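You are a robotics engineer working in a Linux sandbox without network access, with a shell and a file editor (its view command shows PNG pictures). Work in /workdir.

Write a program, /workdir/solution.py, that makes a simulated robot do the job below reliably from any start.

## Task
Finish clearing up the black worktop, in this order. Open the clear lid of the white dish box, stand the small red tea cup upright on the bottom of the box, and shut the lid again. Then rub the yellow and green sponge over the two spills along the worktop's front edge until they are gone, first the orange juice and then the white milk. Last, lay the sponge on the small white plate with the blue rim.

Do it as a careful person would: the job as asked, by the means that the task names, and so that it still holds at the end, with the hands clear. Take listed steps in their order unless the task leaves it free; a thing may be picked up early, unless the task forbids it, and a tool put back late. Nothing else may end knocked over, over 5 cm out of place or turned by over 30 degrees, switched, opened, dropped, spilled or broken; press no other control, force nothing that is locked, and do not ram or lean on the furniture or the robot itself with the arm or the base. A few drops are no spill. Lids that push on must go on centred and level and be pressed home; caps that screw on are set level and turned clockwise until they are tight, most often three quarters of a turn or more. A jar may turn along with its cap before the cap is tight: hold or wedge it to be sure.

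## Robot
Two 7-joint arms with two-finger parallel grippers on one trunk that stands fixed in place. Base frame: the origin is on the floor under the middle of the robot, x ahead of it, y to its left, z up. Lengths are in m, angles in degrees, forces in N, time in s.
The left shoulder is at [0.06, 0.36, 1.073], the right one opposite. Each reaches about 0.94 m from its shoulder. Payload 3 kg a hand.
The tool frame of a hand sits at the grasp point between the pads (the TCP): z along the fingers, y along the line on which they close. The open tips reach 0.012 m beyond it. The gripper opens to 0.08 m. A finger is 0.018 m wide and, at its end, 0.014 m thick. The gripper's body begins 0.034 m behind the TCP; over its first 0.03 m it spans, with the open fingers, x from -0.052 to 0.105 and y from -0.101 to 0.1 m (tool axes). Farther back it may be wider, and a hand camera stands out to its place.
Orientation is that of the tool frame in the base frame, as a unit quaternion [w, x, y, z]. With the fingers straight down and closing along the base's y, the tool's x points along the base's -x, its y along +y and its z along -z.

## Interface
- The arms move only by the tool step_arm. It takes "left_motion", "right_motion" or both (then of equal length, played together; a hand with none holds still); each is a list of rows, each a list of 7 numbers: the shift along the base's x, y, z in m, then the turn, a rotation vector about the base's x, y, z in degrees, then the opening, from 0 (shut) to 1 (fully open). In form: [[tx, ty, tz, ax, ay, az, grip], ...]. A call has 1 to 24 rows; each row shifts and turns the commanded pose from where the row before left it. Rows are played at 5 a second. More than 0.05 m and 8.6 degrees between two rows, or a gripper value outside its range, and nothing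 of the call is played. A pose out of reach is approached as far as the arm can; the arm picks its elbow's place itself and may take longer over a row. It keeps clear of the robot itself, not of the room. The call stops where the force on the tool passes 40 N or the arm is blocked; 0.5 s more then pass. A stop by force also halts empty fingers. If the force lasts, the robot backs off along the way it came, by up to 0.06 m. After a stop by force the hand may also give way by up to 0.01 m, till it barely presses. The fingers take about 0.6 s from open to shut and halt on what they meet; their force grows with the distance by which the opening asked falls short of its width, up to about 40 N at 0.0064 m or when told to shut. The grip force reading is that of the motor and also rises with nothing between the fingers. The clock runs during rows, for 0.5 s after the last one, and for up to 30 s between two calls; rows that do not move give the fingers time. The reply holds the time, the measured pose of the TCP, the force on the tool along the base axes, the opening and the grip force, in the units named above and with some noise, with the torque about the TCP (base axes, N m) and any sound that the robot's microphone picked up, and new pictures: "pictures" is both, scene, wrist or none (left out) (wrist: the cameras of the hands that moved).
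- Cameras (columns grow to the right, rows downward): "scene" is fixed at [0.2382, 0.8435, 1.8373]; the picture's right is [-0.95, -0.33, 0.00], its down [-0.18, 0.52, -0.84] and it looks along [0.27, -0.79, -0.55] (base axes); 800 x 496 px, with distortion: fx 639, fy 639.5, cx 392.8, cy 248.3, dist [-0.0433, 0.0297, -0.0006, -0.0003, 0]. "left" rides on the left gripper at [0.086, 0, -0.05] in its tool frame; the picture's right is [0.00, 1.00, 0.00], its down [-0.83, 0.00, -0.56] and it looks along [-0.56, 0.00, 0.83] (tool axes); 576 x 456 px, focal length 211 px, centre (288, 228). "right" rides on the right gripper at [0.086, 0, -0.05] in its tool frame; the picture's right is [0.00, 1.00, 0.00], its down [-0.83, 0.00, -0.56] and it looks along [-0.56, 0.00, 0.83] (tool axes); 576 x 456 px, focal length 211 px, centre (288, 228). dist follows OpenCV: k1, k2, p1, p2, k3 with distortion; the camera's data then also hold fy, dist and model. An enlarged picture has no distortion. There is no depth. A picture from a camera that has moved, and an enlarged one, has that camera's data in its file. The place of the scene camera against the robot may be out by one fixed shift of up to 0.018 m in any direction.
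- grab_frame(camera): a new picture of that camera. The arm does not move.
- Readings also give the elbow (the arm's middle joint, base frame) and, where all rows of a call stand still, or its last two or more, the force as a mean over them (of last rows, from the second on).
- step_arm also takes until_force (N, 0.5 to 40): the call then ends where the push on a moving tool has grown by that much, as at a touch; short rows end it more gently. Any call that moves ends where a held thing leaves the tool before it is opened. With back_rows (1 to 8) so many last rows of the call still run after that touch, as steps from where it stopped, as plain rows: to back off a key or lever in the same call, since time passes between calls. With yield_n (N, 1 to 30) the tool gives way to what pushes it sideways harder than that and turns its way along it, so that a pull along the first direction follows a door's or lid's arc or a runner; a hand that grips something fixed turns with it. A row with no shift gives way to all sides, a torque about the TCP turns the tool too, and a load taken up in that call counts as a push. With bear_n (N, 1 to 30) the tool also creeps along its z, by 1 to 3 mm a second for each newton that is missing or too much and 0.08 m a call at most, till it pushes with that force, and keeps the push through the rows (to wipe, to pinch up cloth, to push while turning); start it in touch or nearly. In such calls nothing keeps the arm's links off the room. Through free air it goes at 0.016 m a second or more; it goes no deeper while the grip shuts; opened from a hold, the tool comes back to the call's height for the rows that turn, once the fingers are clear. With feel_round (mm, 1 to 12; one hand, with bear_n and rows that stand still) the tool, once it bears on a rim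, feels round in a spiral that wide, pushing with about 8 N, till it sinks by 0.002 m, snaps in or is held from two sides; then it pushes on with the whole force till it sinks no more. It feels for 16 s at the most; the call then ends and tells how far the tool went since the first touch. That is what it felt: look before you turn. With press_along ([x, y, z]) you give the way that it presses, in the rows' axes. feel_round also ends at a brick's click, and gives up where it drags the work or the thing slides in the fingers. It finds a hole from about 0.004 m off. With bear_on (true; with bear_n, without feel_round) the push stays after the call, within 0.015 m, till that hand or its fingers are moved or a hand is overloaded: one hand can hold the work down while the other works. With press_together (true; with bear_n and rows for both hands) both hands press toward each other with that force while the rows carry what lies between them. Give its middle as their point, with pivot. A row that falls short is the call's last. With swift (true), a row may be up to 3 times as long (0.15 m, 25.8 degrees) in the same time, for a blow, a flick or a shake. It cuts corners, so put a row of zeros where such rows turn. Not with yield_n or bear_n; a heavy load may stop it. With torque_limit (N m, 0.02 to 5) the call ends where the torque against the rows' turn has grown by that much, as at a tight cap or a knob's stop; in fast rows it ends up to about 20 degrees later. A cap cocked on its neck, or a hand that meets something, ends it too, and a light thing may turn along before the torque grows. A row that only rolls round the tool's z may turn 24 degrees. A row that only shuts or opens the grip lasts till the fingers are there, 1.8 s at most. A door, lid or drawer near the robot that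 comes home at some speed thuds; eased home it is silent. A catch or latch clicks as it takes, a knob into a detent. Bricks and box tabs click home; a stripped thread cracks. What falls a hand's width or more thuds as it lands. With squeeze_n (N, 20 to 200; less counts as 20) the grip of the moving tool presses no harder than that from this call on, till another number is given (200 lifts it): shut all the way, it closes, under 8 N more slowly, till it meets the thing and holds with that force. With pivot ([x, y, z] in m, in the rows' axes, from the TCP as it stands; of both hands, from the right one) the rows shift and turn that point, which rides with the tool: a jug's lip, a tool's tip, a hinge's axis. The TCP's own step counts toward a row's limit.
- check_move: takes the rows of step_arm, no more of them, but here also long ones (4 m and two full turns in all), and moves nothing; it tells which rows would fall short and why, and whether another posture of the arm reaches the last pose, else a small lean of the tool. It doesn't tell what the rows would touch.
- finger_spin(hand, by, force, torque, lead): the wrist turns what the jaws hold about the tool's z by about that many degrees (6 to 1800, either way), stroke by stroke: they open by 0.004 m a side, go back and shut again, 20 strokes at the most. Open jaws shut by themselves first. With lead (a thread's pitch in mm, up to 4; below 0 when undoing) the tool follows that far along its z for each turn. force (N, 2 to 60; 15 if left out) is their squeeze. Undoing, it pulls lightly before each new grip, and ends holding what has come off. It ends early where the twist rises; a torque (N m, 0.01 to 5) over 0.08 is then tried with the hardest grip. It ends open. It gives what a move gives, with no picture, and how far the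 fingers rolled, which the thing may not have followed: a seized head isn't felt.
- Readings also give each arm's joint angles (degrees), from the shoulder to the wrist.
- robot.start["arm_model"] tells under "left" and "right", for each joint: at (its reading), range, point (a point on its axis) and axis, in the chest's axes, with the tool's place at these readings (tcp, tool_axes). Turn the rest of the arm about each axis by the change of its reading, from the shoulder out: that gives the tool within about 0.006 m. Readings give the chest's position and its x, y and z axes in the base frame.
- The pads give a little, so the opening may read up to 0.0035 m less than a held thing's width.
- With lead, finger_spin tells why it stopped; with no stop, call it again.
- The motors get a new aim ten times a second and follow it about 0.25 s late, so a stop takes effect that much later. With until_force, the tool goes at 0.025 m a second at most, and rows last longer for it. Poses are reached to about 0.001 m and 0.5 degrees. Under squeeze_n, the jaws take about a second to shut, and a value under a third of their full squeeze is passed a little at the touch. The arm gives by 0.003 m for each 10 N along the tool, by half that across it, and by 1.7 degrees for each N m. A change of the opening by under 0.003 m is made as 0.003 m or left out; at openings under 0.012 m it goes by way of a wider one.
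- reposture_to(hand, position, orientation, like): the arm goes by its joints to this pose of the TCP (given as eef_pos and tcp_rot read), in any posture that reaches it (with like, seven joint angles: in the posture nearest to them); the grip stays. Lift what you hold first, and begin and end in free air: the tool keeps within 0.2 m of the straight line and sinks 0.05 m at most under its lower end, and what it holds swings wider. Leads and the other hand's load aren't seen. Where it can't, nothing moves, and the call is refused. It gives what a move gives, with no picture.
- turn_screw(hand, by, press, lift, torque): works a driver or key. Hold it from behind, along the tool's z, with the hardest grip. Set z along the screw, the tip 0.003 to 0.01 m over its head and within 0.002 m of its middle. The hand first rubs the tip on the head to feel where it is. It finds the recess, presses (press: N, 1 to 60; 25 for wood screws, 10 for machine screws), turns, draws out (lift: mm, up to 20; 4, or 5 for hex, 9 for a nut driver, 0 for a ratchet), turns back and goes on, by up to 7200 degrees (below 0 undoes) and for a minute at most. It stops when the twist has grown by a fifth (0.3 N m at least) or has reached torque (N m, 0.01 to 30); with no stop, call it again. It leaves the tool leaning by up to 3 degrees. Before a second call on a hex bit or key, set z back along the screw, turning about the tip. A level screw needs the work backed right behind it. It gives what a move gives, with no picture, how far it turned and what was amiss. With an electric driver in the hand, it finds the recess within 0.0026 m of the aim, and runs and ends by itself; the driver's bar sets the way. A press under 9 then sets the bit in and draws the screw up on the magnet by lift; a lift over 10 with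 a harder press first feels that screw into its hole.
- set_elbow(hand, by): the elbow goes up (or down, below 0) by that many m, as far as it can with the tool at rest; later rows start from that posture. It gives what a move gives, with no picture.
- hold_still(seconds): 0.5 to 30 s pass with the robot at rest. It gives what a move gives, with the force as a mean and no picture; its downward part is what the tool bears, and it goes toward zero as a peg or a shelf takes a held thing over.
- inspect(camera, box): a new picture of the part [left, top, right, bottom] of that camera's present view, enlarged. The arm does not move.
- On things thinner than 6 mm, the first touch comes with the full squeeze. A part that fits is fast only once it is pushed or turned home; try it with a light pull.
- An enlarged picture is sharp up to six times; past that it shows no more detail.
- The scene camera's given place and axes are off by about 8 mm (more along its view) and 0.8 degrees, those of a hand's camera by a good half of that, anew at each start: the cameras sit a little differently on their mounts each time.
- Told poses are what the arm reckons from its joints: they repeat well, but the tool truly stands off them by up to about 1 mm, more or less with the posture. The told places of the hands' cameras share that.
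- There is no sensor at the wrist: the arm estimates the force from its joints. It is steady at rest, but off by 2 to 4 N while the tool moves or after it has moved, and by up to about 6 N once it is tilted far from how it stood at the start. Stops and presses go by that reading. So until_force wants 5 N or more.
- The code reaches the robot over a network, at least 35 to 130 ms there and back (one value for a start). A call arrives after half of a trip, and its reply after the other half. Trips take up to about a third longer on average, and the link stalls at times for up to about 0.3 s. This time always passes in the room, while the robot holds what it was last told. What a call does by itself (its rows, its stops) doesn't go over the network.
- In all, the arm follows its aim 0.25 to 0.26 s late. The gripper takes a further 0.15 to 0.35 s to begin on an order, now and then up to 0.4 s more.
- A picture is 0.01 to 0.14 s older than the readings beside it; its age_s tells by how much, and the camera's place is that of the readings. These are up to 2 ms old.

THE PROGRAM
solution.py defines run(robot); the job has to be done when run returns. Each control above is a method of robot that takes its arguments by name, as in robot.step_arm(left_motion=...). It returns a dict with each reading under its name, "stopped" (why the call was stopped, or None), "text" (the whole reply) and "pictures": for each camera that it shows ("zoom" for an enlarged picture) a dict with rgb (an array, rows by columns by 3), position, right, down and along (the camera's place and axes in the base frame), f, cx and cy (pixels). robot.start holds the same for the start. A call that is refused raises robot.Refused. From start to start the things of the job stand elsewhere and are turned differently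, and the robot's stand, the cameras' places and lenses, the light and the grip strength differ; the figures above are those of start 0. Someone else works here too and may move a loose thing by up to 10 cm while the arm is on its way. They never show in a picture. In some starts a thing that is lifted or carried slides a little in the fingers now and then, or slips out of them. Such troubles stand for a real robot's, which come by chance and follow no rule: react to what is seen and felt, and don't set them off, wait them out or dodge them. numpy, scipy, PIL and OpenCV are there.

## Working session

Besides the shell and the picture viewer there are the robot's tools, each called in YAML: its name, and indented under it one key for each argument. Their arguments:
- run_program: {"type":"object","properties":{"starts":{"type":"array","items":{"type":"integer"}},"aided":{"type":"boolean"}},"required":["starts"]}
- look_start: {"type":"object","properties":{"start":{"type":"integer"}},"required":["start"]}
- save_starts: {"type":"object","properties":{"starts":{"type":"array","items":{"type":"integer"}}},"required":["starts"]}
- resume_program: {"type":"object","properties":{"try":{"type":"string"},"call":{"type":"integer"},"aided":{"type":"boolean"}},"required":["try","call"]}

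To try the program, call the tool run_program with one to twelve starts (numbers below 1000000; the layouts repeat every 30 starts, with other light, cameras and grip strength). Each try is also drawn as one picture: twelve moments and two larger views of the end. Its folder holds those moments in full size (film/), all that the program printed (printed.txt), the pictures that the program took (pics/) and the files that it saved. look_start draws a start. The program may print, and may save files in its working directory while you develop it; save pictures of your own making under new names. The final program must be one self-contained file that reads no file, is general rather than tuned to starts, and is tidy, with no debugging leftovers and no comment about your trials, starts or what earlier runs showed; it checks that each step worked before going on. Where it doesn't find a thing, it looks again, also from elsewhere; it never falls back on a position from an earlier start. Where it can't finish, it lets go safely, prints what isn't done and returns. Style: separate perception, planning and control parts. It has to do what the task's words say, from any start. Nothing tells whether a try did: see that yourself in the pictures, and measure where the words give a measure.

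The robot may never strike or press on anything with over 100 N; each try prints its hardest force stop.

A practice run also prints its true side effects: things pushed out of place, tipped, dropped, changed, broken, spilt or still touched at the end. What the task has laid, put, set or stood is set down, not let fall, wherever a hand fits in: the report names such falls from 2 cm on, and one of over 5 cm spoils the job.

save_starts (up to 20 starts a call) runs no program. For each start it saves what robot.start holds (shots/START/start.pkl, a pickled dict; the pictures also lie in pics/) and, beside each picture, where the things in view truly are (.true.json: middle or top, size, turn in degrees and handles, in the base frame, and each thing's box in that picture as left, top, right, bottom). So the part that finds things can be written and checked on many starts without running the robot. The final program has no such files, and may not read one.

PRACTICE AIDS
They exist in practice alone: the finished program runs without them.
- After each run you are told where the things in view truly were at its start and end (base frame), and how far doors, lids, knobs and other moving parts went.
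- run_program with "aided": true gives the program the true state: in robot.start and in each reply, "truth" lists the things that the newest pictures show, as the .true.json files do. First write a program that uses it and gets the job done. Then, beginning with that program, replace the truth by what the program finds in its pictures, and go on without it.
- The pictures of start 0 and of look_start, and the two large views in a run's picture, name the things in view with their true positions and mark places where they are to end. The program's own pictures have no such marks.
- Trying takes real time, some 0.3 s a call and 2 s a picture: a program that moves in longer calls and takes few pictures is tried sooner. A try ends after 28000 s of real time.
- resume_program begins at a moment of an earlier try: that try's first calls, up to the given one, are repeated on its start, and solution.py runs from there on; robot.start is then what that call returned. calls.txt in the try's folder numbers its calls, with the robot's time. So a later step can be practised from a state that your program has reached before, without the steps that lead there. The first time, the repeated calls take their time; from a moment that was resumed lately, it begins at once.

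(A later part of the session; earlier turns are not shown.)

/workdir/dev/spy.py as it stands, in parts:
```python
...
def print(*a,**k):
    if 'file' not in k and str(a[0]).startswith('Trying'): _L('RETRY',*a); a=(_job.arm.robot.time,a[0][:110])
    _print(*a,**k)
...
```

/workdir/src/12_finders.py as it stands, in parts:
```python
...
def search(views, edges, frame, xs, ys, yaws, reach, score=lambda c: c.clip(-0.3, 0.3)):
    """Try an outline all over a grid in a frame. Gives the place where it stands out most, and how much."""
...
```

run_program:
  starts: [4,5,6,7,8,10,11,12]
  aided: true

```text
start 4: the program ran to its end; ended at 232 s after 174 calls; force stops 0; side effects: tea cup tipped; picture: runs/030_start4/film.png
truly, at the start (base frame, m): dish box lid middle [0.687, -0.285, 1.081], turned to -0.0 degrees (shut 0.0, open 80.0); tea cup middle [0.449, -0.24, 0.842], turned -90.0 degrees; dish box top [0.69, -0.285, 0.825], turned -90.0 degrees; sponge middle [0.748, 0.027, 0.836]; plate middle [0.47, 0.02, 0.831], turned -90.0 degrees; cooker hood fan switch middle [0.502, 0.195, 1.559], slid to -0.0 (shut 0.0, open 0.014); cooker hood light switch middle [0.502, 0.235, 1.559], slid to -0.0 (shut 0.0, open 0.014)
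truly, at the end (base frame, m): dish box lid middle [0.896, -0.285, 1.16], turned to 76.2 degrees (shut 0.0, open 80.0); tea cup middle [0.474, -0.257, 0.842], turned -147.0 degrees; dish box top [0.692, -0.285, 0.825], turned -90.0 degrees; sponge middle [0.748, 0.027, 0.836]; plate middle [0.47, 0.02, 0.831], turned -90.0 degrees; dish box middle [0.692, -0.285, 0.904], turned -90.0 degrees; noodle bowl middle [0.662, -0.398, 0.864], turned -90.0 degrees
truly, parts that move: dish box lid turns from 0 (shut) to 80 (open) degrees: -0 at the start, -0 to 76.2 on the way, 76.2 at the end; cooker hood fan switch slides from 0 (shut) to 14 (open) mm: -0 at the start, -0 to -0 on the way, -0 at the end; cooker hood light switch slides from 0 (shut) to 14 (open) mm: -0 at the start, -0 to -0 on the way, -0 at the end; dish cupboard door turns from 0 (shut) to 88 (open) degrees: 0 at the start, 0 to 0 on the way, 0 at the end; bowl cupboard door turns from 0 (shut) to 92 (open) degrees: 0 at the start, 0 to 0 on the way, 0 at the end; gas hob right knob turns from 0 (shut) to 160 (open) degrees: 0 at the start, 0 to 0 on the way, 0 at the end
seen upright [0.06  0.266] 2 truth [0.059 0.264 0.842] 0
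56.5 Trying again, as the cup has moved.
seen upright [0.076 0.215] 2 truth [0.075 0.213 0.842] 0
DROP mode flip
seen lying [0.047 0.311] 145 truth [0.048 0.309 0.842] 77
seen upside down [0.05  0.299] 0 truth [0.049 0.297 0.842] 180
seen upside down [0.077 0.302] 56 truth [0.076 0.3   0.842] 180
seen upside down [0.076 0.25 ] 11 truth [0.075 0.248 0.842] 180
179.5 STOP step_arm stopped in row 5 (right hand): the held thing left the tool; the commanded pose is now the measured one
185.0 Trying again, as the cup is not in the hand.
seen upside down [0.085 0.249] 10 truth [0.085 0.247 0.842] 180
191.1 Trying again, as the right arm has no way to take the cup.
seen upside down [0.085 0.248] -11 truth [0.085 0.248 0.842] 180
204.9 Trying again, as the left arm has no way to take the cup.
seen upside down [0.086 0.249] 11 truth [0.085 0.247 0.842] 180
218.2 Trying again, as the right arm has no way to take the cup.
seen upside down [0.085 0.249] -6 truth [0.085 0.248 0.842] 180
Not done, as the left arm has no way to take the cup: stand the cup in the box.
cpu 16

start 5: the program ran to its end; ended at 153 s after 103 calls; force stops 0; side effects: tea cup tipped; tea cup was dropped, not set down; tea cup was let fall 19 cm into its place; picture: runs/030_start5/film.png
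truly, at the start (base frame, m): dish box lid middle [0.737, -0.335, 1.081], turned to -0.0 degrees (shut 0.0, open 80.0); tea cup middle [0.526, -0.296, 0.842], turned -89.0 degrees; dish box top [0.74, -0.335, 0.825], turned -90.0 degrees; sponge middle [0.712, -0.017, 0.836]; plate middle [0.52, -0.03, 0.831], turned -90.0 degrees; cooker hood fan switch middle [0.552, 0.145, 1.559], slid to -0.0 (shut 0.0, open 0.014); cooker hood light switch middle [0.552, 0.185, 1.559], slid to -0.0 (shut 0.0, open 0.014)
truly, at the end (base frame, m): dish box lid middle [0.943, -0.335, 1.16], turned to 76.1 degrees (shut 0.0, open 80.0); tea cup middle [0.759, -0.351, 0.847], turned -174.0 degrees; dish box top [0.74, -0.335, 0.825], turned -90.0 degrees; sponge middle [0.712, -0.017, 0.836]; plate middle [0.52, -0.03, 0.831], turned -90.0 degrees; gas hob right knob middle [0.565, 0.285, 0.88], turned to 0.0 degrees (shut 0.0, open 160.0); dish box middle [0.74, -0.335, 0.904], turned -90.0 degrees
truly, parts that move: dish box lid turns from 0 (shut) to 80 (open) degrees: -0 at the start, -0 to 76.1 on the way, 76.1 at the end; cooker hood fan switch slides from 0 (shut) to 14 (open) mm: -0 at the start, -0 to -0 on the way, -0 at the end; cooker hood light switch slides from 0 (shut) to 14 (open) mm: -0 at the start, -0 to -0 on the way, -0 at the end; cooker hood grease filter turns from 0 (shut) to 80 (open) degrees: 0 at the start, 0 to 0 on the way, 0 at the end; dish cupboard door turns from 0 (shut) to 88 (open) degrees: 0 at the start, 0 to 0 on the way, 0 at the end; bowl cupboard door turns from 0 (shut) to 92 (open) degrees: 0 at the start, 0 to 0 on the way, 0 at the end; gas hob left knob turns from 0 (shut) to 160 (open) degrees: 0 at the start, 0 to 0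 on the way, 0 at the end; gas hob right knob turns from 0 (shut) to 160 (open) degrees: 0 at the start, 0 to 0 on the way, 0 at the end
seen upright [0.091 0.261] 14 truth [0.092 0.262 0.842] 0
57.1 Trying again, as the cup has moved.
seen upright [0.042 0.227] -1 truth [0.043 0.227 0.842] 0
DROP mode box
83.7 Trying again, as the cup is not in the hand.
seen lying [0.324 0.201] -89 truth [0.324 0.204 0.847] 77
93.3 Trying again, as the right arm has no way to take the cup.
seen lying [0.326 0.208] -89 truth [0.324 0.211 0.847] 77
114.5 Trying again, as the left arm has no way to take the cup.
seen lying [0.324 0.208] -89 truth [0.324 0.211 0.847] 77
129.3 Trying again, as the right arm has no way to take the cup.
seen lying [0.327 0.207] -91 truth [0.323 0.212 0.847] 77
Not done, as the left arm has no way to take the cup: stand the cup in the box.
cpu 16

start 6: the program ran to its end; ended at 236 s after 176 calls; force stops 0; side effects: tea cup is still touched; picture: runs/030_start6/film.png
truly, at the start (base frame, m): dish box lid middle [0.687, -0.285, 1.081], turned to -0.0 degrees (shut 0.0, open 80.0); tea cup middle [0.449, -0.24, 0.842], turned -90.0 degrees; dish box top [0.69, -0.285, 0.825], turned -90.0 degrees; sponge middle [0.592, 0.043, 0.836]; plate middle [0.47, 0.02, 0.831], turned -90.0 degrees
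truly, at the end (base frame, m): dish box lid middle [0.896, -0.286, 1.16], turned to 76.2 degrees (shut 0.0, open 80.0); tea cup middle [0.38, -0.038, 1.052], turned 5.0 degrees; sponge middle [0.592, 0.043, 0.836]; plate middle [0.47, 0.02, 0.831], turned -90.0 degrees; dish box middle [0.693, -0.285, 0.904], turned -90.0 degrees; gas hob right knob middle [0.515, 0.335, 0.88], turned to 0.0 degrees (shut 0.0, open 160.0)
truly, parts that move: dish box lid turns from 0 (shut) to 80 (open) degrees: -0 at the start, -0 to 76.2 on the way, 76.2 at the end; dish cupboard door turns from 0 (shut) to 88 (open) degrees: 0 at the start, 0 to 0 on the way, 0 at the end; bowl cupboard door turns from 0 (shut) to 92 (open) degrees: 0 at the start, 0 to 0 on the way, 0 at the end; gas hob right knob turns from 0 (shut) to 160 (open) degrees: 0 at the start, 0 to 0 on the way, 0 at the end
seen upright [0.063 0.269] 14 truth [0.063 0.269 0.842] 0
DROP mode box
75.4 Trying again, as the cup is not in the hand.
seen lying [0.357 0.209] -56 truth [0.352 0.211 0.847] 77
86.6 Trying again, as the right arm has no way to take the cup.
seen lying [0.373 0.209] 178 truth [0.352 0.213 0.847] 77
103.8 Trying again, as the left arm has no way to take the cup.
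seen lying [0.363 0.212] -174 truth [0.352 0.213 0.847] 77
139.3 STOP reposture_to stopped (right hand): the held thing left the tool; the commanded pose is now the measured one
141.4 Trying again, as the right arm was stopped: stopped (right hand): the held thing left the tool; the commanded 
seen lying [0.103 0.404] -40 truth [0.099 0.406 0.842] 77
seen lying [0.072 0.354] -29 truth [0.068 0.356 0.842] 77
198.9 Trying again, as the right hand met something: stopped in row 7 (right hand): the force on the tool changed by
seen lying [0.072 0.354] -29 truth [0.068 0.356 0.842] 77
Not done, as the right arm found no free way: stand the cup in the box.
223.5 Trying again, as the right arm found no free way.
226.0 Trying again, as the right arm found no free way.
228.6 Trying again, as the right arm found no free way.
231.1 Trying again, as the right arm found no free way.
233.6 Trying again, as the right arm found no free way.
cpu 18

start 7: the program ran to its end; ended at 129 s after 89 calls; force stops 0; side effects: tea cup tipped; tea cup was dropped, not set down; tea cup was let fall 11 cm into its place; picture: runs/030_start7/film.png
truly, at the start (base frame, m): dish box lid middle [0.687, -0.335, 1.081], turned to -0.0 degrees (shut 0.0, open 80.0); tea cup middle [0.449, -0.29, 0.842], turned -90.0 degrees; dish box top [0.69, -0.335, 0.825], turned -90.0 degrees; sponge middle [0.648, -0.001, 0.836]; plate middle [0.47, -0.03, 0.831], turned -90.0 degrees
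truly, at the end (base frame, m): dish box lid middle [0.897, -0.335, 1.16], turned to 76.1 degrees (shut 0.0, open 80.0); tea cup middle [0.503, -0.322, 0.842], turned -116.0 degrees; sponge middle [0.648, -0.001, 0.836]; plate middle [0.47, -0.03, 0.831], turned -90.0 degrees
truly, parts that move: dish box lid turns from 0 (shut) to 80 (open) degrees: -0 at the start, -0 to 76.1 on the way, 76.1 at the end; dish cupboard door turns from 0 (shut) to 88 (open) degrees: 0 at the start, 0 to 0 on the way, 0 at the end; bowl cupboard door turns from 0 (shut) to 92 (open) degrees: 0 at the start, 0 to 0 on the way, 0 at the end; gas hob right knob turns from 0 (shut) to 160 (open) degrees: 0 at the start, 0 to 0 on the way, 0 at the end
seen upright [0.06  0.266] 13 truth [0.058 0.265 0.842] 0
DROP mode tilt
69.4 Trying again, as the cup is not in the hand.
seen lying [0.117 0.229] -31 truth [0.112 0.231 0.842] 77
78.8 Trying again, as the right arm has no way to take the cup.
seen lying [0.116 0.227] -32 truth [0.112 0.23  0.842] 77
90.3 Trying again, as the left arm has no way to take the cup.
seen lying [0.116 0.232] -33 truth [0.112 0.233 0.842] 77
101.3 Trying again, as the right arm has no way to take the cup.
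seen lying [0.116 0.228] -30 truth [0.112 0.231 0.842] 77
114.9 Trying again, as the left arm has no way to take the cup.
seen lying [0.116 0.233] -31 truth [0.112 0.234 0.842] 77
Not done, as the right arm has no way to take the cup: stand the cup in the box.
cpu 11

start 8: the program ran to its end; ended at 145 s after 92 calls; force stops 0; side effects: tea cup tipped; tea cup was dropped, not set down; tea cup was let fall 11 cm into its place; picture: runs/030_start8/film.png
truly, at the start (base frame, m): dish box lid middle [0.758, 0.355, 1.081], turned to -0.0 degrees (shut 0.0, open 80.0); tea cup middle [0.56, 0.243, 0.842], turned 127.0 degrees; dish box top [0.76, 0.357, 0.825], turned -45.0 degrees; sponge middle [0.483, 0.548, 0.836]; plate middle [0.389, 0.417, 0.831], turned -45.0 degrees
truly, at the end (base frame, m): dish box lid middle [0.908, 0.504, 1.159], turned to 76.3 degrees (shut 0.0, open 80.0); tea cup middle [0.63, 0.253, 0.842], turned 146.0 degrees; sponge middle [0.483, 0.548, 0.836]; plate middle [0.389, 0.417, 0.831], turned -45.0 degrees; sink tap spout middle [0.557, -0.869, 1.097], turned to 0.0 degrees (shut -5.0, open 90.0)
truly, parts that move: dish box lid turns from 0 (shut) to 80 (open) degrees: -0 at the start, -0 to 76.3 on the way, 76.3 at the end; dish cupboard door turns from 0 (shut) to 88 (open) degrees: 0 at the start, 0 to 0 on the way, 0 at the end; bowl cupboard door turns from 0 (shut) to 92 (open) degrees: 0 at the start, 0 to 0 on the way, 0 at the end; sink tap spout turns from -5 (shut) to 90 (open) degrees: 0 at the start, 0 to 0 on the way, 0 at the end
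seen upright [0.079 0.283] -47 truth [0.077 0.282 0.842] 0
DROP mode tilt
79.8 Trying again, as the cup is not in the hand.
seen lying [0.14  0.238] -18 truth [0.134 0.239 0.842] 77
89.7 Trying again, as the left arm has no way to take the cup.
seen lying [0.139 0.24 ] -18 truth [0.134 0.244 0.842] 77
104.7 Trying again, as the right arm has no way to take the cup.
seen lying [0.14 0.24] -19 truth [0.134 0.241 0.842] 77
117.6 Trying again, as the left arm has no way to take the cup.
seen lying [0.14 0.24] -19 truth [0.134 0.244 0.842] 77
129.5 Trying again, as the right arm has no way to take the cup.
seen lying [0.14  0.238] -18 truth [0.134 0.239 0.842] 77
Not done, as the left arm has no way to take the cup: stand the cup in the box.
cpu 14

start 10: the program ran to its end; ended at 103 s after 62 calls; force stops 0; side effects: tea cup tipped; tea cup was dropped, not set down; tea cup was let fall 19 cm into its place; picture: runs/030_start10/film.png
truly, at the start (base frame, m): dish box lid middle [0.787, -0.335, 1.081], turned to -0.0 degrees (shut 0.0, open 80.0); tea cup middle [0.515, -0.28, 0.842], turned -81.0 degrees; dish box top [0.79, -0.335, 0.825], turned -90.0 degrees; sponge middle [0.767, -0.033, 0.836]; plate middle [0.57, -0.03, 0.831], turned -90.0 degrees; cooker hood fan switch middle [0.602, 0.145, 1.559], slid to -0.0 (shut 0.0, open 0.014); cooker hood light switch middle [0.602, 0.185, 1.559], slid to -0.0 (shut 0.0, open 0.014)
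truly, at the end (base frame, m): dish box lid middle [1.0, -0.336, 1.16], turned to 76.1 degrees (shut 0.0, open 80.0); tea cup middle [0.861, -0.338, 0.847], turned -144.0 degrees; dish box top [0.797, -0.336, 0.825], turned -90.0 degrees; sponge middle [0.767, -0.033, 0.836]; plate middle [0.57, -0.03, 0.831], turned -90.0 degrees; dish box middle [0.797, -0.336, 0.904], turned -90.0 degrees; noodle bowl middle [0.767, -0.449, 0.864], turned -90.0 degrees
truly, parts that move: dish box lid turns from 0 (shut) to 80 (open) degrees: -0 at the start, -0 to 76.1 on the way, 76.1 at the end; cooker hood fan switch slides from 0 (shut) to 14 (open) mm: -0 at the start, -0 to -0 on the way, -0 at the end; cooker hood light switch slides from 0 (shut) to 14 (open) mm: -0 at the start, -0 to -0 on the way, -0 at the end; dish cupboard door turns from 0 (shut) to 88 (open) degrees: 0 at the start, 0 to 0 on the way, 0 at the end; bowl cupboard door turns from 0 (shut) to 92 (open) degrees: 0 at the start, 0 to 0 on the way, 0 at the end
seen upright [0.024 0.274] -1 truth [0.02  0.274 0.842] 0
DROP mode box
77.3 Trying again, as the cup is not in the hand.
seen lying [0.372 0.215] -49 truth [0.366 0.216 0.847] 77
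85.7 Trying again, as the right arm has no way to take the cup.
seen upright [0.358 0.22 ] -42 truth [0.366 0.226 0.847] 77
The worktop is cleared.
cpu 12

start 11: the program ran to its end; ended at 175 s after 110 calls; force stops 0; side effects: tea cup tipped; tea cup was dropped, not set down; tea cup was let fall 18 cm into its place; picture: runs/030_start11/film.png
truly, at the start (base frame, m): dish box lid middle [0.787, -0.285, 1.081], turned to -0.0 degrees (shut 0.0, open 80.0); tea cup middle [0.581, -0.249, 0.842], turned 98.0 degrees; dish box top [0.79, -0.285, 0.825], turned -90.0 degrees; sponge middle [0.769, 0.041, 0.836]; plate middle [0.57, 0.02, 0.831], turned -90.0 degrees; cooker hood fan switch middle [0.602, 0.195, 1.559], slid to -0.0 (shut 0.0, open 0.014); cooker hood light switch middle [0.602, 0.235, 1.559], slid to -0.0 (shut 0.0, open 0.014)
truly, at the end (base frame, m): dish box lid middle [0.997, -0.286, 1.16], turned to 76.2 degrees (shut 0.0, open 80.0); tea cup middle [0.823, -0.298, 0.847], turned 13.0 degrees; dish box top [0.794, -0.285, 0.825], turned -90.0 degrees; sponge middle [0.769, 0.041, 0.836]; plate middle [0.57, 0.02, 0.831], turned -90.0 degrees
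truly, parts that move: dish box lid turns from 0 (shut) to 80 (open) degrees: -0 at the start, -0 to 76.2 on the way, 76.2 at the end; cooker hood fan switch slides from 0 (shut) to 14 (open) mm: -0 at the start, -0 to -0 on the way, -0 at the end; cooker hood light switch slides from 0 (shut) to 14 (open) mm: -0 at the start, -0 to -0 on the way, -0 at the end; dish cupboard door turns from 0 (shut) to 88 (open) degrees: 0 at the start, 0 to 0 on the way, 0 at the end; bowl cupboard door turns from 0 (shut) to 92 (open) degrees: 0 at the start, 0 to 0 on the way, 0 at the end; cooker hood grease filter turns from 0 (shut) to 80 (open) degrees: 0 at the start, 0 to 0 on the way, 0 at the end; gas hob right knob turns from 0 (shut) to 160 (open) degrees: 0 at the start, 0 to 0 on the way, 0 at the end
seen upright [0.092 0.259] -1 truth [0.09  0.258 0.842] 0
DROP mode box
79.2 Trying again, as the cup is not in the hand.
seen lying [0.334 0.206] -84 truth [0.332 0.208 0.847] 77
88.2 Trying again, as the right arm has no way to take the cup.
seen lying [0.33  0.212] -79 truth [0.331 0.218 0.847] 77
113.9 Trying again, as the left arm has no way to take the cup.
seen lying [0.334 0.216] -84 truth [0.331 0.218 0.847] 77
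130.6 Trying again, as the right arm has no way to take the cup.
seen lying [0.331 0.21 ] -81 truth [0.331 0.218 0.847] 77
154.2 Trying again, as the left arm has no way to take the cup.
seen lying [0.333 0.216] -84 truth [0.331 0.218 0.847] 77
Not done, as the right arm has no way to take the cup: stand the cup in the box.
cpu 16

start 12: the program ran to its end; ended at 83 s after 48 calls; force stops 0; side effects: tea cup was dropped, not set down; tea cup was let fall 19 cm into its place; picture: runs/030_start12/film.png
truly, at the start (base frame, m): dish box lid middle [0.737, -0.285, 1.081], turned to -0.0 degrees (shut 0.0, open 80.0); tea cup middle [0.499, -0.24, 0.842], turned -90.0 degrees; dish box top [0.74, -0.285, 0.825], turned -90.0 degrees; sponge middle [0.826, 0.015, 0.836]; plate middle [0.52, 0.02, 0.831], turned -90.0 degrees; cooker hood fan switch middle [0.552, 0.195, 1.559], slid to -0.0 (shut 0.0, open 0.014); cooker hood light switch middle [0.552, 0.235, 1.559], slid to -0.0 (shut 0.0, open 0.014)
truly, at the end (base frame, m): dish box lid middle [0.945, -0.285, 1.16], turned to 76.0 degrees (shut 0.0, open 80.0); tea cup middle [0.761, -0.263, 0.847], turned -162.0 degrees; dish box top [0.742, -0.285, 0.825], turned -90.0 degrees; sponge middle [0.826, 0.015, 0.836]; plate middle [0.52, 0.02, 0.831], turned -90.0 degrees; dish box middle [0.742, -0.285, 0.904], turned -90.0 degrees; noodle bowl middle [0.711, -0.398, 0.864], turned -90.0 degrees
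truly, parts that move: dish box lid turns from 0 (shut) to 80 (open) degrees: -0 at the start, -0 to 76 on the way, 76 at the end; cooker hood fan switch slides from 0 (shut) to 14 (open) mm: -0 at the start, -0 to -0 on the way, -0 at the end; cooker hood light switch slides from 0 (shut) to 14 (open) mm: -0 at the start, -0 to -0 on the way, -0 at the end; dish cupboard door turns from 0 (shut) to 88 (open) degrees: 0 at the start, 0 to 0 on the way, 0 at the end; bowl cupboard door turns from 0 (shut) to 92 (open) degrees: 0 at the start, 0 to 0 on the way, 0 at the end
seen upright [0.062 0.271] -3 truth [0.063 0.272 0.842] 0
DROP mode box
76.8 Trying again, as the cup is not in the hand.
seen upright [0.323 0.249] -5 truth [0.325 0.25  0.847] 0
The worktop is cleared.
cpu 11
```

```bash
cd /workdir; tail -32 runs/030_start6/log.txt | cut -c1-230; echo; grep -n "find_cup\|view " runs/030_start10/log.txt | tail -12 | cut -c1-200
```

```text
STEP stand the cup in the box
133 200.7 reposture_to right {} [0.4693, -0.156, 1.0063] F [-1.0, 0.8, -0.6] w 0.0799 0.2 q [39.8, -6.0, -14.7, 133.8, 3.3, 61.3, 23.6]  {}
134 201.4 step_arm right {} [0.4697, -0.1559, 1.0063] F [-1.0, 0.6, -0.4] w 0.0799 0.1 q [39.8, -6.0, -14.7, 133.8, 3.4, 61.2, 23.6]  {}
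   view 21 look<seek
       find_cup Sighting(place=Frame(x=0.4590873447507174, y=-0.156215369582528, yaw=-29.887576650218573), stance='lying', error=7.87573045769908e-05)
136 202.5 reposture_to right {} [0.4697, -0.1558, 1.0038] F [-0.8, 0.7, 0.3] w 0.0799 0.0 q [39.8, -5.8, -14.7, 133.9, 3.5, 60.9, 23.5]  {}
137 203.3 step_arm right {} [0.4697, -0.1558, 1.0039] F [-0.7, 0.7, 0.3] w 0.0799 0.2 q [39.8, -5.8, -14.7, 133.9, 3.5, 60.9, 23.5]  {}
   view 22 look<seek
       find_cup Sighting(place=Frame(x=0.45902447119536455, y=-0.15637150800183067, yaw=-29.693742117569688), stance='lying', error=8.614588750343065e-05)
139 205.0 reposture_to right {} [0.4524, -0.0352, 1.0899] F [-0.2, 0.7, 0.4] w 0.0799 0.2 q [39.6, -14.5, 0.1, 136.4, -0.7, 42.9, 21.7]  {}
140 206.3 reposture_to right {} [0.4588, -0.1667, 0.9282] F [1.4, 0.1, 0.6] w 0.0799 0.1 q [40.9, -6.8, -15.9, 153.5, 12.7, 24.3, 40.1]  {}
141 207.1 step_arm right {} [0.459, -0.1667, 0.9284] F [1.5, 0.1, 0.6] w 0.0799 0.0 q [40.8, -6.8, -15.8, 153.5, 12.3, 24.3, 40.2]  {}
   view 23 confirm<take
       find_cup Sighting(place=Frame(x=0.4597898959724753, y=-0.1568645254420511, yaw=329.7757311763105), stance='lying', error=4.675526051606334e-05)
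143 208.6 step_arm right {} [0.4611, -0.1645, 0.8827] F [1.0, 0.8, 1.3] w 0.0799 0.1 q [42.6, 1.6, -15.3, 152.8, 23.8, 17.5, 31.2]  {}
144 210.6 step_arm right {'until_force': 10} [0.4629, -0.1591, 0.849] F [0.8, 0.9, 1.3] w 0.0799 0.0 q [41.4, 8.5, -11.5, 150.7, 35.1, 13.5, 22.6]  {}
145 212.8 step_arm right {'squeeze_n': 20} [0.463, -0.1591, 0.8492] F [0.8, 1.0, 1.3] w 0.0562 17.4 q [41.4, 8.5, -11.5, 150.7, 35.1, 13.5, 22.6]  {}
146 214.3 step_arm right {} [0.4599, -0.1667, 0.928] F [0.6, 0.5, 0.5] w 0.0562 16.9 q [40.4, -6.6, -15.4, 153.3, 12.5, 24.4, 40.0]  {}
147 216.6 reposture_to right {} [0.4137, -0.0658, 1.09] F [0.6, 0.8, 0.3] w 0.0565 17.4 q [14.5, -31.7, 29.3, 156.7, 22.3, 18.8, 51.7]  {}
148 218.6 reposture_to right {} [0.3798, -0.0435, 1.0632] F [0.4, 2.3, 0.1] w 0.0562 17.5 q [-11.3, -56.7, 73.9, 160.4, 32.6, 13.0, 63.6]  {}
149 221.0 hold_still right {} [0.3796, -0.0434, 1.0632] F [0.4, 2.3, 0.1] w 0.0562 17.1 q [-11.2, -56.7, 73.8, 160.4, 32.5, 13.0, 63.6]  {}
150 223.5 hold_still right {} [0.3797, -0.0434, 1.0632] F [0.4, 2.4, 0.0] w 0.0562 17.3 q [-11.2, -56.7, 73.8, 160.4, 32.5, 13.0, 63.6]  {}
RETRY Trying again, as the right arm found no free way.
151 226.0 hold_still right {} [0.3796, -0.0434, 1.0632] F [0.4, 2.3, 0.1] w 0.0562 17.4 q [-11.2, -56.7, 73.8, 160.4, 32.5, 13.0, 63.6]  {}
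RETRY Trying again, as the right arm found no free way.
152 228.6 hold_still right {} [0.3796, -0.0434, 1.0632] F [0.4, 2.4, 0.0] w 0.0562 16.8 q [-11.2, -56.7, 73.8, 160.4, 32.5, 13.0, 63.6]  {}
RETRY Trying again, as the right arm found no free way.
153 231.1 hold_still right {} [0.3796, -0.0434, 1.0632] F [0.3, 2.4, 0.0] w 0.0562 17.0 q [-11.2, -56.7, 73.8, 160.4, 32.5, 13.0, 63.6]  {}
RETRY Trying again, as the right arm found no free way.
154 233.6 hold_still right {} [0.3797, -0.0434, 1.0632] F [0.4, 2.4, 0.1] w 0.0562 17.5 q [-11.2, -56.7, 73.8, 160.4, 32.5, 13.0, 63.6]  {}
RETRY Trying again, as the right arm found no free way.
155 236.1 hold_still right {} [0.3796, -0.0434, 1.0632] F [0.3, 2.3, 0.1] w 0.0562 17.6 q [-11.2, -56.7, 73.8, 160.4, 32.5, 13.0, 63.6]  {}

56:   view 6 confirm<take
57:       find_cup Sighting(place=Frame(x=0.5184590142794769, y=-0.27942015178987584, yaw=-14.520534062678577), stance='upright', error=1.576408643865127e-05)
59:   view 7 confirm<take
60:       find_cup Sighting(place=Frame(x=0.5190246033672805, y=-0.27945776151132, yaw=19.009907666097977), stance='upright', error=0.0008664174676010275)
74:   view 8 look<seek
75:       find_cup Sighting(place=Frame(x=0.8691622079749931, y=-0.34052374857698003, yaw=309.51294644169116), stance='lying', error=5.137557491807656e-05)
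78:   view 9 look<seek
79:       find_cup Sighting(place=Frame(x=0.8669863436637882, y=-0.33884619298361085, yaw=-49.15689894384796), stance='lying', error=0.0003530187287489129)
88:   view 10 look<seek
89:       find_cup Sighting(place=Frame(x=0.853971653500058, y=-0.3445484120230815, yaw=47.720344484982384), stance='upright', error=0.002567159314505101)
92:   view 11 look<seek
93:       find_cup Sighting(place=Frame(x=0.8535547970780426, y=-0.3443104613579675, yaw=-42.29690643229003), stance='upright', error=0.0024402050763557585)
```

```bash
cd /workdir; for d in runs/025_* runs/026_* runs/027_* runs/028_*; do python3 - "$d" <<'EOF'
import sys,re
L=open(sys.argv[1]+'/log.txt').read().split('\n'); step='';out=[];w=[]
for l in L:
    if l.startswith('STEP'): step=l
    m=re.search(r"\{'until_force': 5\} \[(.*?)\] F .* w ([\d.]+)",l)
    if m: out.append(f"{float(m[1].split(',')[2]):.3f}/{float(m[2])*1000:.0f}")
print(sys.argv[1][5:],*out)
EOF
done
```

```text
025_start37 0.856/55 0.840/38 0.840/38 0.846/38
025_start40 0.856/54 0.840/38 0.840/38 0.845/38
025_start41 0.856/55 0.841/37 0.841/37 0.848/37
025_start42 0.856/55 0.840/39 0.839/39 0.846/39
025_start43
025_start44 0.853/49 0.840/37 0.840/37 0.845/37
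025_start45 0.856/53 0.841/37 0.839/37 0.848/37
025_start46 0.856/53 0.840/38 0.840/38 0.846/38
025_start48 0.855/55 0.840/38 0.841/37 0.846/37
025_start49 0.855/54 0.841/38 0.842/38 0.847/38
026_start103 0.856/51 0.840/37 0.840/37 0.840/37 0.839/37 0.844/37
026_start110 0.856/54 0.840/38 0.839/38 0.844/38
026_start111 0.856/52 0.841/37 0.840/37
026_start112 0.857/55 0.839/39 0.839/39 0.840/39 0.845/39
026_start113 0.851/47 0.840/37 0.840/37 0.846/37
026_start114 0.854/49 0.840/38 0.840/38 0.846/38
026_start116
026_start117 0.855/50 0.839/38 0.839/38 0.847/37
026_start118 0.856/50 0.839/37 0.839/37 0.845/37
026_start119 0.856/55 0.841/38 0.841/38 0.846/38
027_start120 0.856/55 0.840/39 0.840/39 0.846/39
027_start121 0.856/54 0.839/37 0.840/37 0.845/37
027_start122 0.855/55 0.841/38 0.839/38 0.845/38
027_start123 0.855/53 0.840/38 0.840/38 0.845/38
027_start124 0.855/55 0.840/37 0.839/38 0.846/37
027_start125 0.856/54 0.841/37 0.839/37 0.845/37
027_start126 0.857/56 0.841/38 0.841/38 0.847/38
027_start127 0.855/52 0.840/37 0.839/37 0.846/37
027_start128 0.856/54 0.841/37 0.839/37 0.846/37
027_start133 0.859/52 0.839/38 0.839/38 0.845/38
027_start134 0.856/55 0.839/38 0.839/38 0.845/38
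027_start135 0.855/53 0.840/37 0.839/37 0.846/37
028_start145 0.856/55 0.846/37 0.841/37 0.841/37 0.845/38
028_start158 0.854/49 0.841/39 0.841/39 0.847/39
```

```bash
cd /workdir; ls; wc -l src/*.py; cat src/00_head.py src/10_perception.py
```

```text
__pycache__
dev
ed.py
fake.py
geo.py
last.sh
mk.sh
mka.sh
mkc.sh
mont.py
off.py
pics
runs
shots
solution.py
src
src_027
src_028
start0
summ.py
t1.py
t10.py
t11.py
t12.py
t13.py
t14.py
t15.py
t16.py
t17.py
t18.py
t19.py
t2.py
t20.py
t21.py
t22.py
t23.py
t24.py
t25.py
t26.py
t27.py
t28.py
t29.py
t3.py
t4.py
t5.py
t6.py
t7.py
t8.py
t9.py
v
  152 src/00_head.py
  152 src/10_perception.py
  310 src/12_finders.py
  314 src/20_planning.py
  341 src/25_motions.py
  145 src/30_control.py
  511 src/40_job.py
 1925 total
"""Clear the worktop: tea cup into the dish box, wipe up two spills, sponge onto the plate.

Parts: geometry and the model of the kitchen, perception, planning, control, and the job itself.
Lengths are in m and angles in degrees; places are in the robot's base frame unless said otherwise.
"""
import contextlib
import itertools
from dataclasses import dataclass, field, replace

import cv2
import numpy as np
from scipy import ndimage, optimize
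from scipy.spatial.transform import Rotation

# ======================================================================================
# Geometry and the model of the kitchen
# ======================================================================================

X, Y, Z = np.eye(3)
HANDS = ("left", "right")
FINGERS_DOWN = np.diag([-1.0, 1.0, -1.0])
MAX_OPENING = 0.08
CAMERA_PLACE = np.array([0.086, 0.0, -0.05])  # in the tool frame
CAMERA_LEAN = 34.2                            # of its view from the tool's z

TOP = 0.82  # height of the worktop
# Fixed furniture as (x range, y range, z range) in the room frame: its origin is on the floor under
# the inner corner of the worktop, x points at the wall behind the box and y runs along the front edge.
WALL_X = 0.615
FURNITURE = {
    "worktop": ((0.0, 0.7), (-0.7, 2.0), (0.0, TOP)),
    "sink top": ((-2.0, 0.0), (-0.7, 0.0), (0.0, TOP)),
    "wall": ((WALL_X, 1.0), (-0.7, 2.0), (0.0, 2.5)),
    "wall cupboard": ((0.285, 0.7), (-0.7, 0.49), (1.505, 2.5)),
    "cooker hood": ((0.105, 0.7), (0.63, 1.6), (1.54, 2.5)),
    "dish cupboard": ((0.31, 0.7), (-0.7, -0.015), (TOP, 1.37)),
    "hob board": ((0.078, 0.535), (0.615, 1.5), (TOP, 0.833)),
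    "hob": ((0.11, 0.56), (0.715, 1.5), (TOP, 0.95)),
    "glassware": ((0.08, 0.31), (-0.7, -0.24), (TOP, 1.2)),
    "tap": ((-1.2, -0.1), (-0.7, -0.3), (TOP, 1.3)),
}

# The dish box in its own frame: origin on the floor under its middle, x from the lid's tab to the hinge.
BOX_FLOOR = TOP + 0.005
BOX_FOOT = np.array([0.135, 0.202])    # half sizes of the bottom
BOX_MOUTH = np.array([0.150, 0.217])   # half sizes under the rim
RIM_HALF = np.array([0.162, 0.229])
RIM_Z, RIM_BAR = 0.989, 0.016
HINGE = np.array([0.150, 0.0, RIM_Z])
LID_HEIGHT, LID_TAPER = 0.138, 0.017
TAB_MIDDLE = np.array([-0.1605, 0.0, 1.009])
TAB_HALF = np.array([0.0125, 0.045, 0.004])
BOWL_RADIUS, BOWL_TOP = 0.092, 0.902

CUP_RADIUS, CUP_FOOT, CUP_HEIGHT = 0.030, 0.016, 0.045
CUP_TILT = float(np.degrees(np.arctan2(CUP_HEIGHT, CUP_RADIUS - CUP_FOOT)))  # when it lies on its side
SPONGE_HALF = np.array([0.045, 0.030, 0.015])
PLATE_RADIUS, PLATE_TOP, PLATE_FLOOR = 0.075, 0.842, 0.829


def unit(v):
    return v / np.linalg.norm(v, axis=-1, keepdims=True)


def turn(axis, degrees):
    """Rotation matrix about an axis."""
    return Rotation.from_rotvec(unit(np.asarray(axis, float)) * np.radians(degrees)).as_matrix()


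def turn_between(start, end):
    """Rotation vector, in degrees, that takes one orientation to another."""
    return np.degrees(Rotation.from_matrix(end @ start.T).as_rotvec())


def wrap(degrees, period=360.0):
    return (degrees + period / 2) % period - period / 2


def bearing(v):
    return float(np.degrees(np.arctan2(v[1], v[0])))


def at_height(point, z):
    return np.array([point[0], point[1], z], float)


def hand_axes(yaw, pitch=0.0, roll=0.0):
    """Tool orientation: fingers lean from straight down toward the bearing `yaw`, then roll about themselves."""
    return turn(Z, yaw) @ turn(Y, -pitch) @ FINGERS_DOWN @ turn(Z, roll)


@dataclass(frozen=True)
class Frame:
    """A place on the floor plan with a heading. Heights pass through unchanged."""
    x: float
    y: float
    yaw: float = 0.0

    @property
    def origin(self):
        return np.array([self.x, self.y, 0.0])

    @property
    def axes(self):
        return turn(Z, self.yaw)

    def to_base(self, points):
        return np.asarray(points, float) @ self.axes.T + self.origin

    def to_local(self, points):
        return (np.asarray(points, float) - self.origin) @ self.axes

    def moved(self, shift, by=0.0):
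        return Frame(self.x + shift[0], self.y + shift[1], self.yaw + by)

    def distance(self, other):
        return float(np.hypot(self.x - other.x, self.y - other.y))


def on_lid(points, angle):
    """Where points of the shut lid (box frame) lie when it is open by an angle."""
    return (np.asarray(points, float) - HINGE) @ turn(Y, angle).T + HINGE


@dataclass
class World:
    """What is known of the kitchen. A loose thing is None while it is in a hand or not found."""
    room: Frame = None
    box: Frame = None
    lid: float = 0.0
    bowl: Frame = None
    cup: Frame = None
    sponge: Frame = None
    plate: Frame = None
    spills: dict = field(default_factory=dict)  # name -> points on the worktop

    def in_box(self, point):
        return bool((np.abs(self.box.to_local(point)[:2]) < BOX_FOOT).all())

    def floor(self, point):
        """The height of what a small thing stands on at a place."""
        if self.plate and self.plate.distance(Frame(*point[:2])) < PLATE_RADIUS - 0.02:
            return PLATE_FLOOR
        return BOX_FLOOR if self.in_box(point) else TOP


class Failure(Exception):
    """A step could not be done."""


class NoWay(Failure):
    """The arm cannot get to where a step has to be done."""

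# ======================================================================================
# Perception: the hands' cameras, and fitting shapes to their pictures
# ======================================================================================

CAMERA_AXES = turn(Y, -CAMERA_LEAN) @ np.array([Y, -X, Z]).T  # right, down and along, in the tool frame


def sample(image, pixels):
    return ndimage.map_coordinates(image, [pixels[..., 1], pixels[..., 0]], order=1, mode="nearest")


class View:
    """A picture with the place of its camera. `clear` marks the pixels that the hand does not hide."""

    def __init__(self, picture, place, axes, gains=1.0):
        self.rgb = picture["rgb"].astype(np.float32) * np.float32(gains)
        self.grey = cv2.GaussianBlur(self.rgb.mean(2), (0, 0), 0.6)
        self.place, self.axes = place, axes
        self.focal, self.centre = picture["f"], np.array([picture["cx"], picture["cy"]]) - 0.5
        self.clear = np.ones(self.grey.shape, np.uint8)
        self.clear[[0, 1, -2, -1]] = self.clear[:, [0, 1, -2, -1]] = 0

    def project(self, points):
        local = (np.asarray(points) - self.place) @ self.axes
        return self.centre + self.focal * local[..., :2] / local[..., 2:].clip(1e-3)

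    def ground(self, pixels, z):
        """Where the rays through pixels meet a level plane."""
        flat = (np.asarray(pixels) - self.centre) / self.focal
        rays = np.concatenate([flat, np.ones_like(flat[..., :1])], -1) @ self.axes.T
        return self.place + rays * (z - self.place[2]) / rays[..., 2:].clip(max=-1e-3)

    def shows(self, pixels):
        return sample(self.clear, pixels) > 0

    def brightness(self, points):
        """Grey value at points of the room; NaN where they are hidden."""
        columns, rows = np.moveaxis(self.project(points).round().clip(0, np.array(self.grey.shape[::-1]) - 1), -1, 0).astype(int)
        return np.where(self.clear[rows, columns], self.grey[rows, columns], np.nan)

    def cover(self, bodies, margin=0):
        """Mask of the pixels that convex bodies cover, each given by its corners."""
        mask = np.zeros_like(self.clear)
        for corners in bodies:
            pixels = self.project(corners).clip(-3000, 3000)
            cv2.fillConvexPoly(mask, cv2.convexHull(pixels.round().astype(np.int32)), 1)
        return cv2.dilate(mask, np.ones((2 * margin + 1, 2 * margin + 1), np.uint8)) > 0


def corners_of(*spans):
    return np.array(list(itertools.product(*spans)), float)


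def edge(start, end, bright, count):
    """Samples (point, direction, way to the brighter side) along a straight edge."""
    start, end = np.asarray(start, float), np.asarray(end, float)
    return np.array([(point, unit(end - start), bright) for point in np.linspace(start, end, count)])


def placed(edges, axes, origin):
    out = edges @ axes.T
    out[:, 0] += origin
    return out


def across(view, edges):
    """Pixels of edge samples, and unit normals in the picture that point to their brighter side."""
    points, along, bright = np.moveaxis(edges, -2, 0)
    pixels = view.project(points)
    normals = (view.project(points + 1e-3 * along) - pixels)[..., ::-1] * [1, -1]
    normals *= np.sign(((view.project(points + 1e-3 * bright) - pixels) * normals).sum(-1, keepdims=True))
    return pixels, normals / (np.linalg.norm(normals, axis=-1, keepdims=True) + 1e-9)


def contrast(view, edges, reach):
    """For each edge sample, how much brighter its bright side is (-1 to 1); 0 where it is hidden."""
    pixels, normals = across(view, edges)
    bright, dark = sample(view.grey, pixels + reach * normals), sample(view.grey, pixels - reach * normals)
    return (bright - dark) / (bright + dark + 30) * view.shows(pixels)


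def fit_edges(views, model, guess, spread, reaches=(6, 3, 2)):
    """Move a model's edges onto the edges in pictures.

    model(values, view) gives the edge samples; `spread` is how far the values may be from the guess.
    Gives the values, and the share of the samples in sight that found their edge.
    """
    values, share = np.array(guess, float), 0.0
    for reach in reaches:
        steps, rows, gaps, seen = np.arange(-reach - 1, reach + 1.01, 0.25), [], [], 0
        for view in views:
            edges = model(values, view)
            pixels, normals = across(view, edges)
            line = pixels[:, None] + steps[:, None] * normals[:, None]
            profile = sample(view.grey, line)
            rise = (profile[:, 8:] - profile[:, :-8]) / np.sqrt((profile[:, 8:] + profile[:, :-8] + 30) * 250)
            best = (rise * (1 - 0.4 * (steps[4:-4] / reach) ** 2)).argmax(1)
            visible = view.shows(line).all(1)
            found = visible & (rise[np.arange(len(best)), best] > 0.03)
            moved = [view.project(model(values + delta, view)[:, 0]) for delta in np.diag(spread) / 100]
            rows.append(np.stack([((m - pixels) * normals).sum(1) * 100 for m in moved], 1)[found])
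            gaps.append(steps[4:-4][best][found])
            seen += visible.sum()
        rows, gaps = np.concatenate(rows), np.concatenate(gaps)
        change = np.zeros(len(values))
        for scale in np.geomspace(reach, 0.6, 5):
            weighted = rows.T / (1 + ((gaps - rows @ change) / scale) ** 2)
            change = np.linalg.solve(weighted @ rows + np.eye(len(values)), weighted @ gaps + (guess - values) / spread)
        values = values + change * spread
        share = (np.abs(gaps - rows @ change) < 1.2).sum() / max(seen, 20)
    return values, share


class Camera:
    """A hand's camera. How it truly sits on its mount is measured on the fingers that it sees."""

    def __init__(self, picture, opening):
        edges = []
        for side in (-1, 1):  # where the dark pad meets the white finger: along its front, and across its back end
            front, back = side * (opening / 2 + 0.009), side * (opening / 2 + 0.0077)
            edges += [edge((0.0088, front, -0.004), (0.0088, front, 0.0095), side * Y, 14),
                      edge((0.007, back, -0.0062), (-0.006, back, -0.0062), side * Y, 14)]
        edges = np.concatenate(edges)
        view = View(picture, CAMERA_PLACE, CAMERA_AXES)

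        def model(values, _):
            twist = Rotation.from_rotvec(np.radians(values[3:])).as_matrix().T
            return placed(edges, twist, CAMERA_PLACE - twist @ (CAMERA_PLACE + values[:3]))

        shifts = corners_of(*[np.arange(-0.012, 0.0121, 0.001)] * 3)
        tried = edges - shifts[:, None, None] * np.array([1, 0, 0])[:, None]
        shift = shifts[np.minimum(contrast(view, tried, 2.0), 0.35).sum(1).argmax()]
        values, self.share = fit_edges([view], model, [*shift, 0, 0, 0], np.array([0.004] * 3 + [0.4] * 3), (3, 2, 2))
        self.shift, self.twist = values[:3], Rotation.from_rotvec(np.radians(values[3:])).as_matrix()
        pixels, normals = across(view, model(values, view))
        white = np.median([sample(view.rgb[..., c], pixels + 4 * normals) for c in range(3)], 1)
        self.gains = white.mean() / white

    def view(self, picture, opening, load=()):
        """The view that a picture gives. `load` holds the corners of a held thing in the tool frame."""
        tool = np.array([picture["right"], picture["down"], picture["along"]]).T @ CAMERA_AXES.T
        tcp = picture["position"] - tool @ CAMERA_PLACE
        view = View(picture, picture["position"] + tool @ self.shift, tool @ self.twist @ CAMERA_AXES, self.gains)
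        view.tcp, view.tool = tcp, tool
        tip = corners_of((-0.009, 0.009), (-0.001, 0.014), (-0.009, 0.012))
        shank = np.concatenate([corners_of((-0.01, 0.01), (0.005, 0.017), [-0.009]),
                                corners_of((-0.011, 0.011), (0.0, 0.028), [-0.036])])
        hand = [(part + opening / 2 * Y) * [1, side, 1] for part in (tip, shank) for side in (-1, 1)]
        hand.append(corners_of((0.0, 0.022), (-0.1, 0.1), (-0.045, -0.034)))
        view.clear[view.cover([tcp + part @ tool.T for part in hand + [load] if len(part)], 3)] = 0
        return view
```

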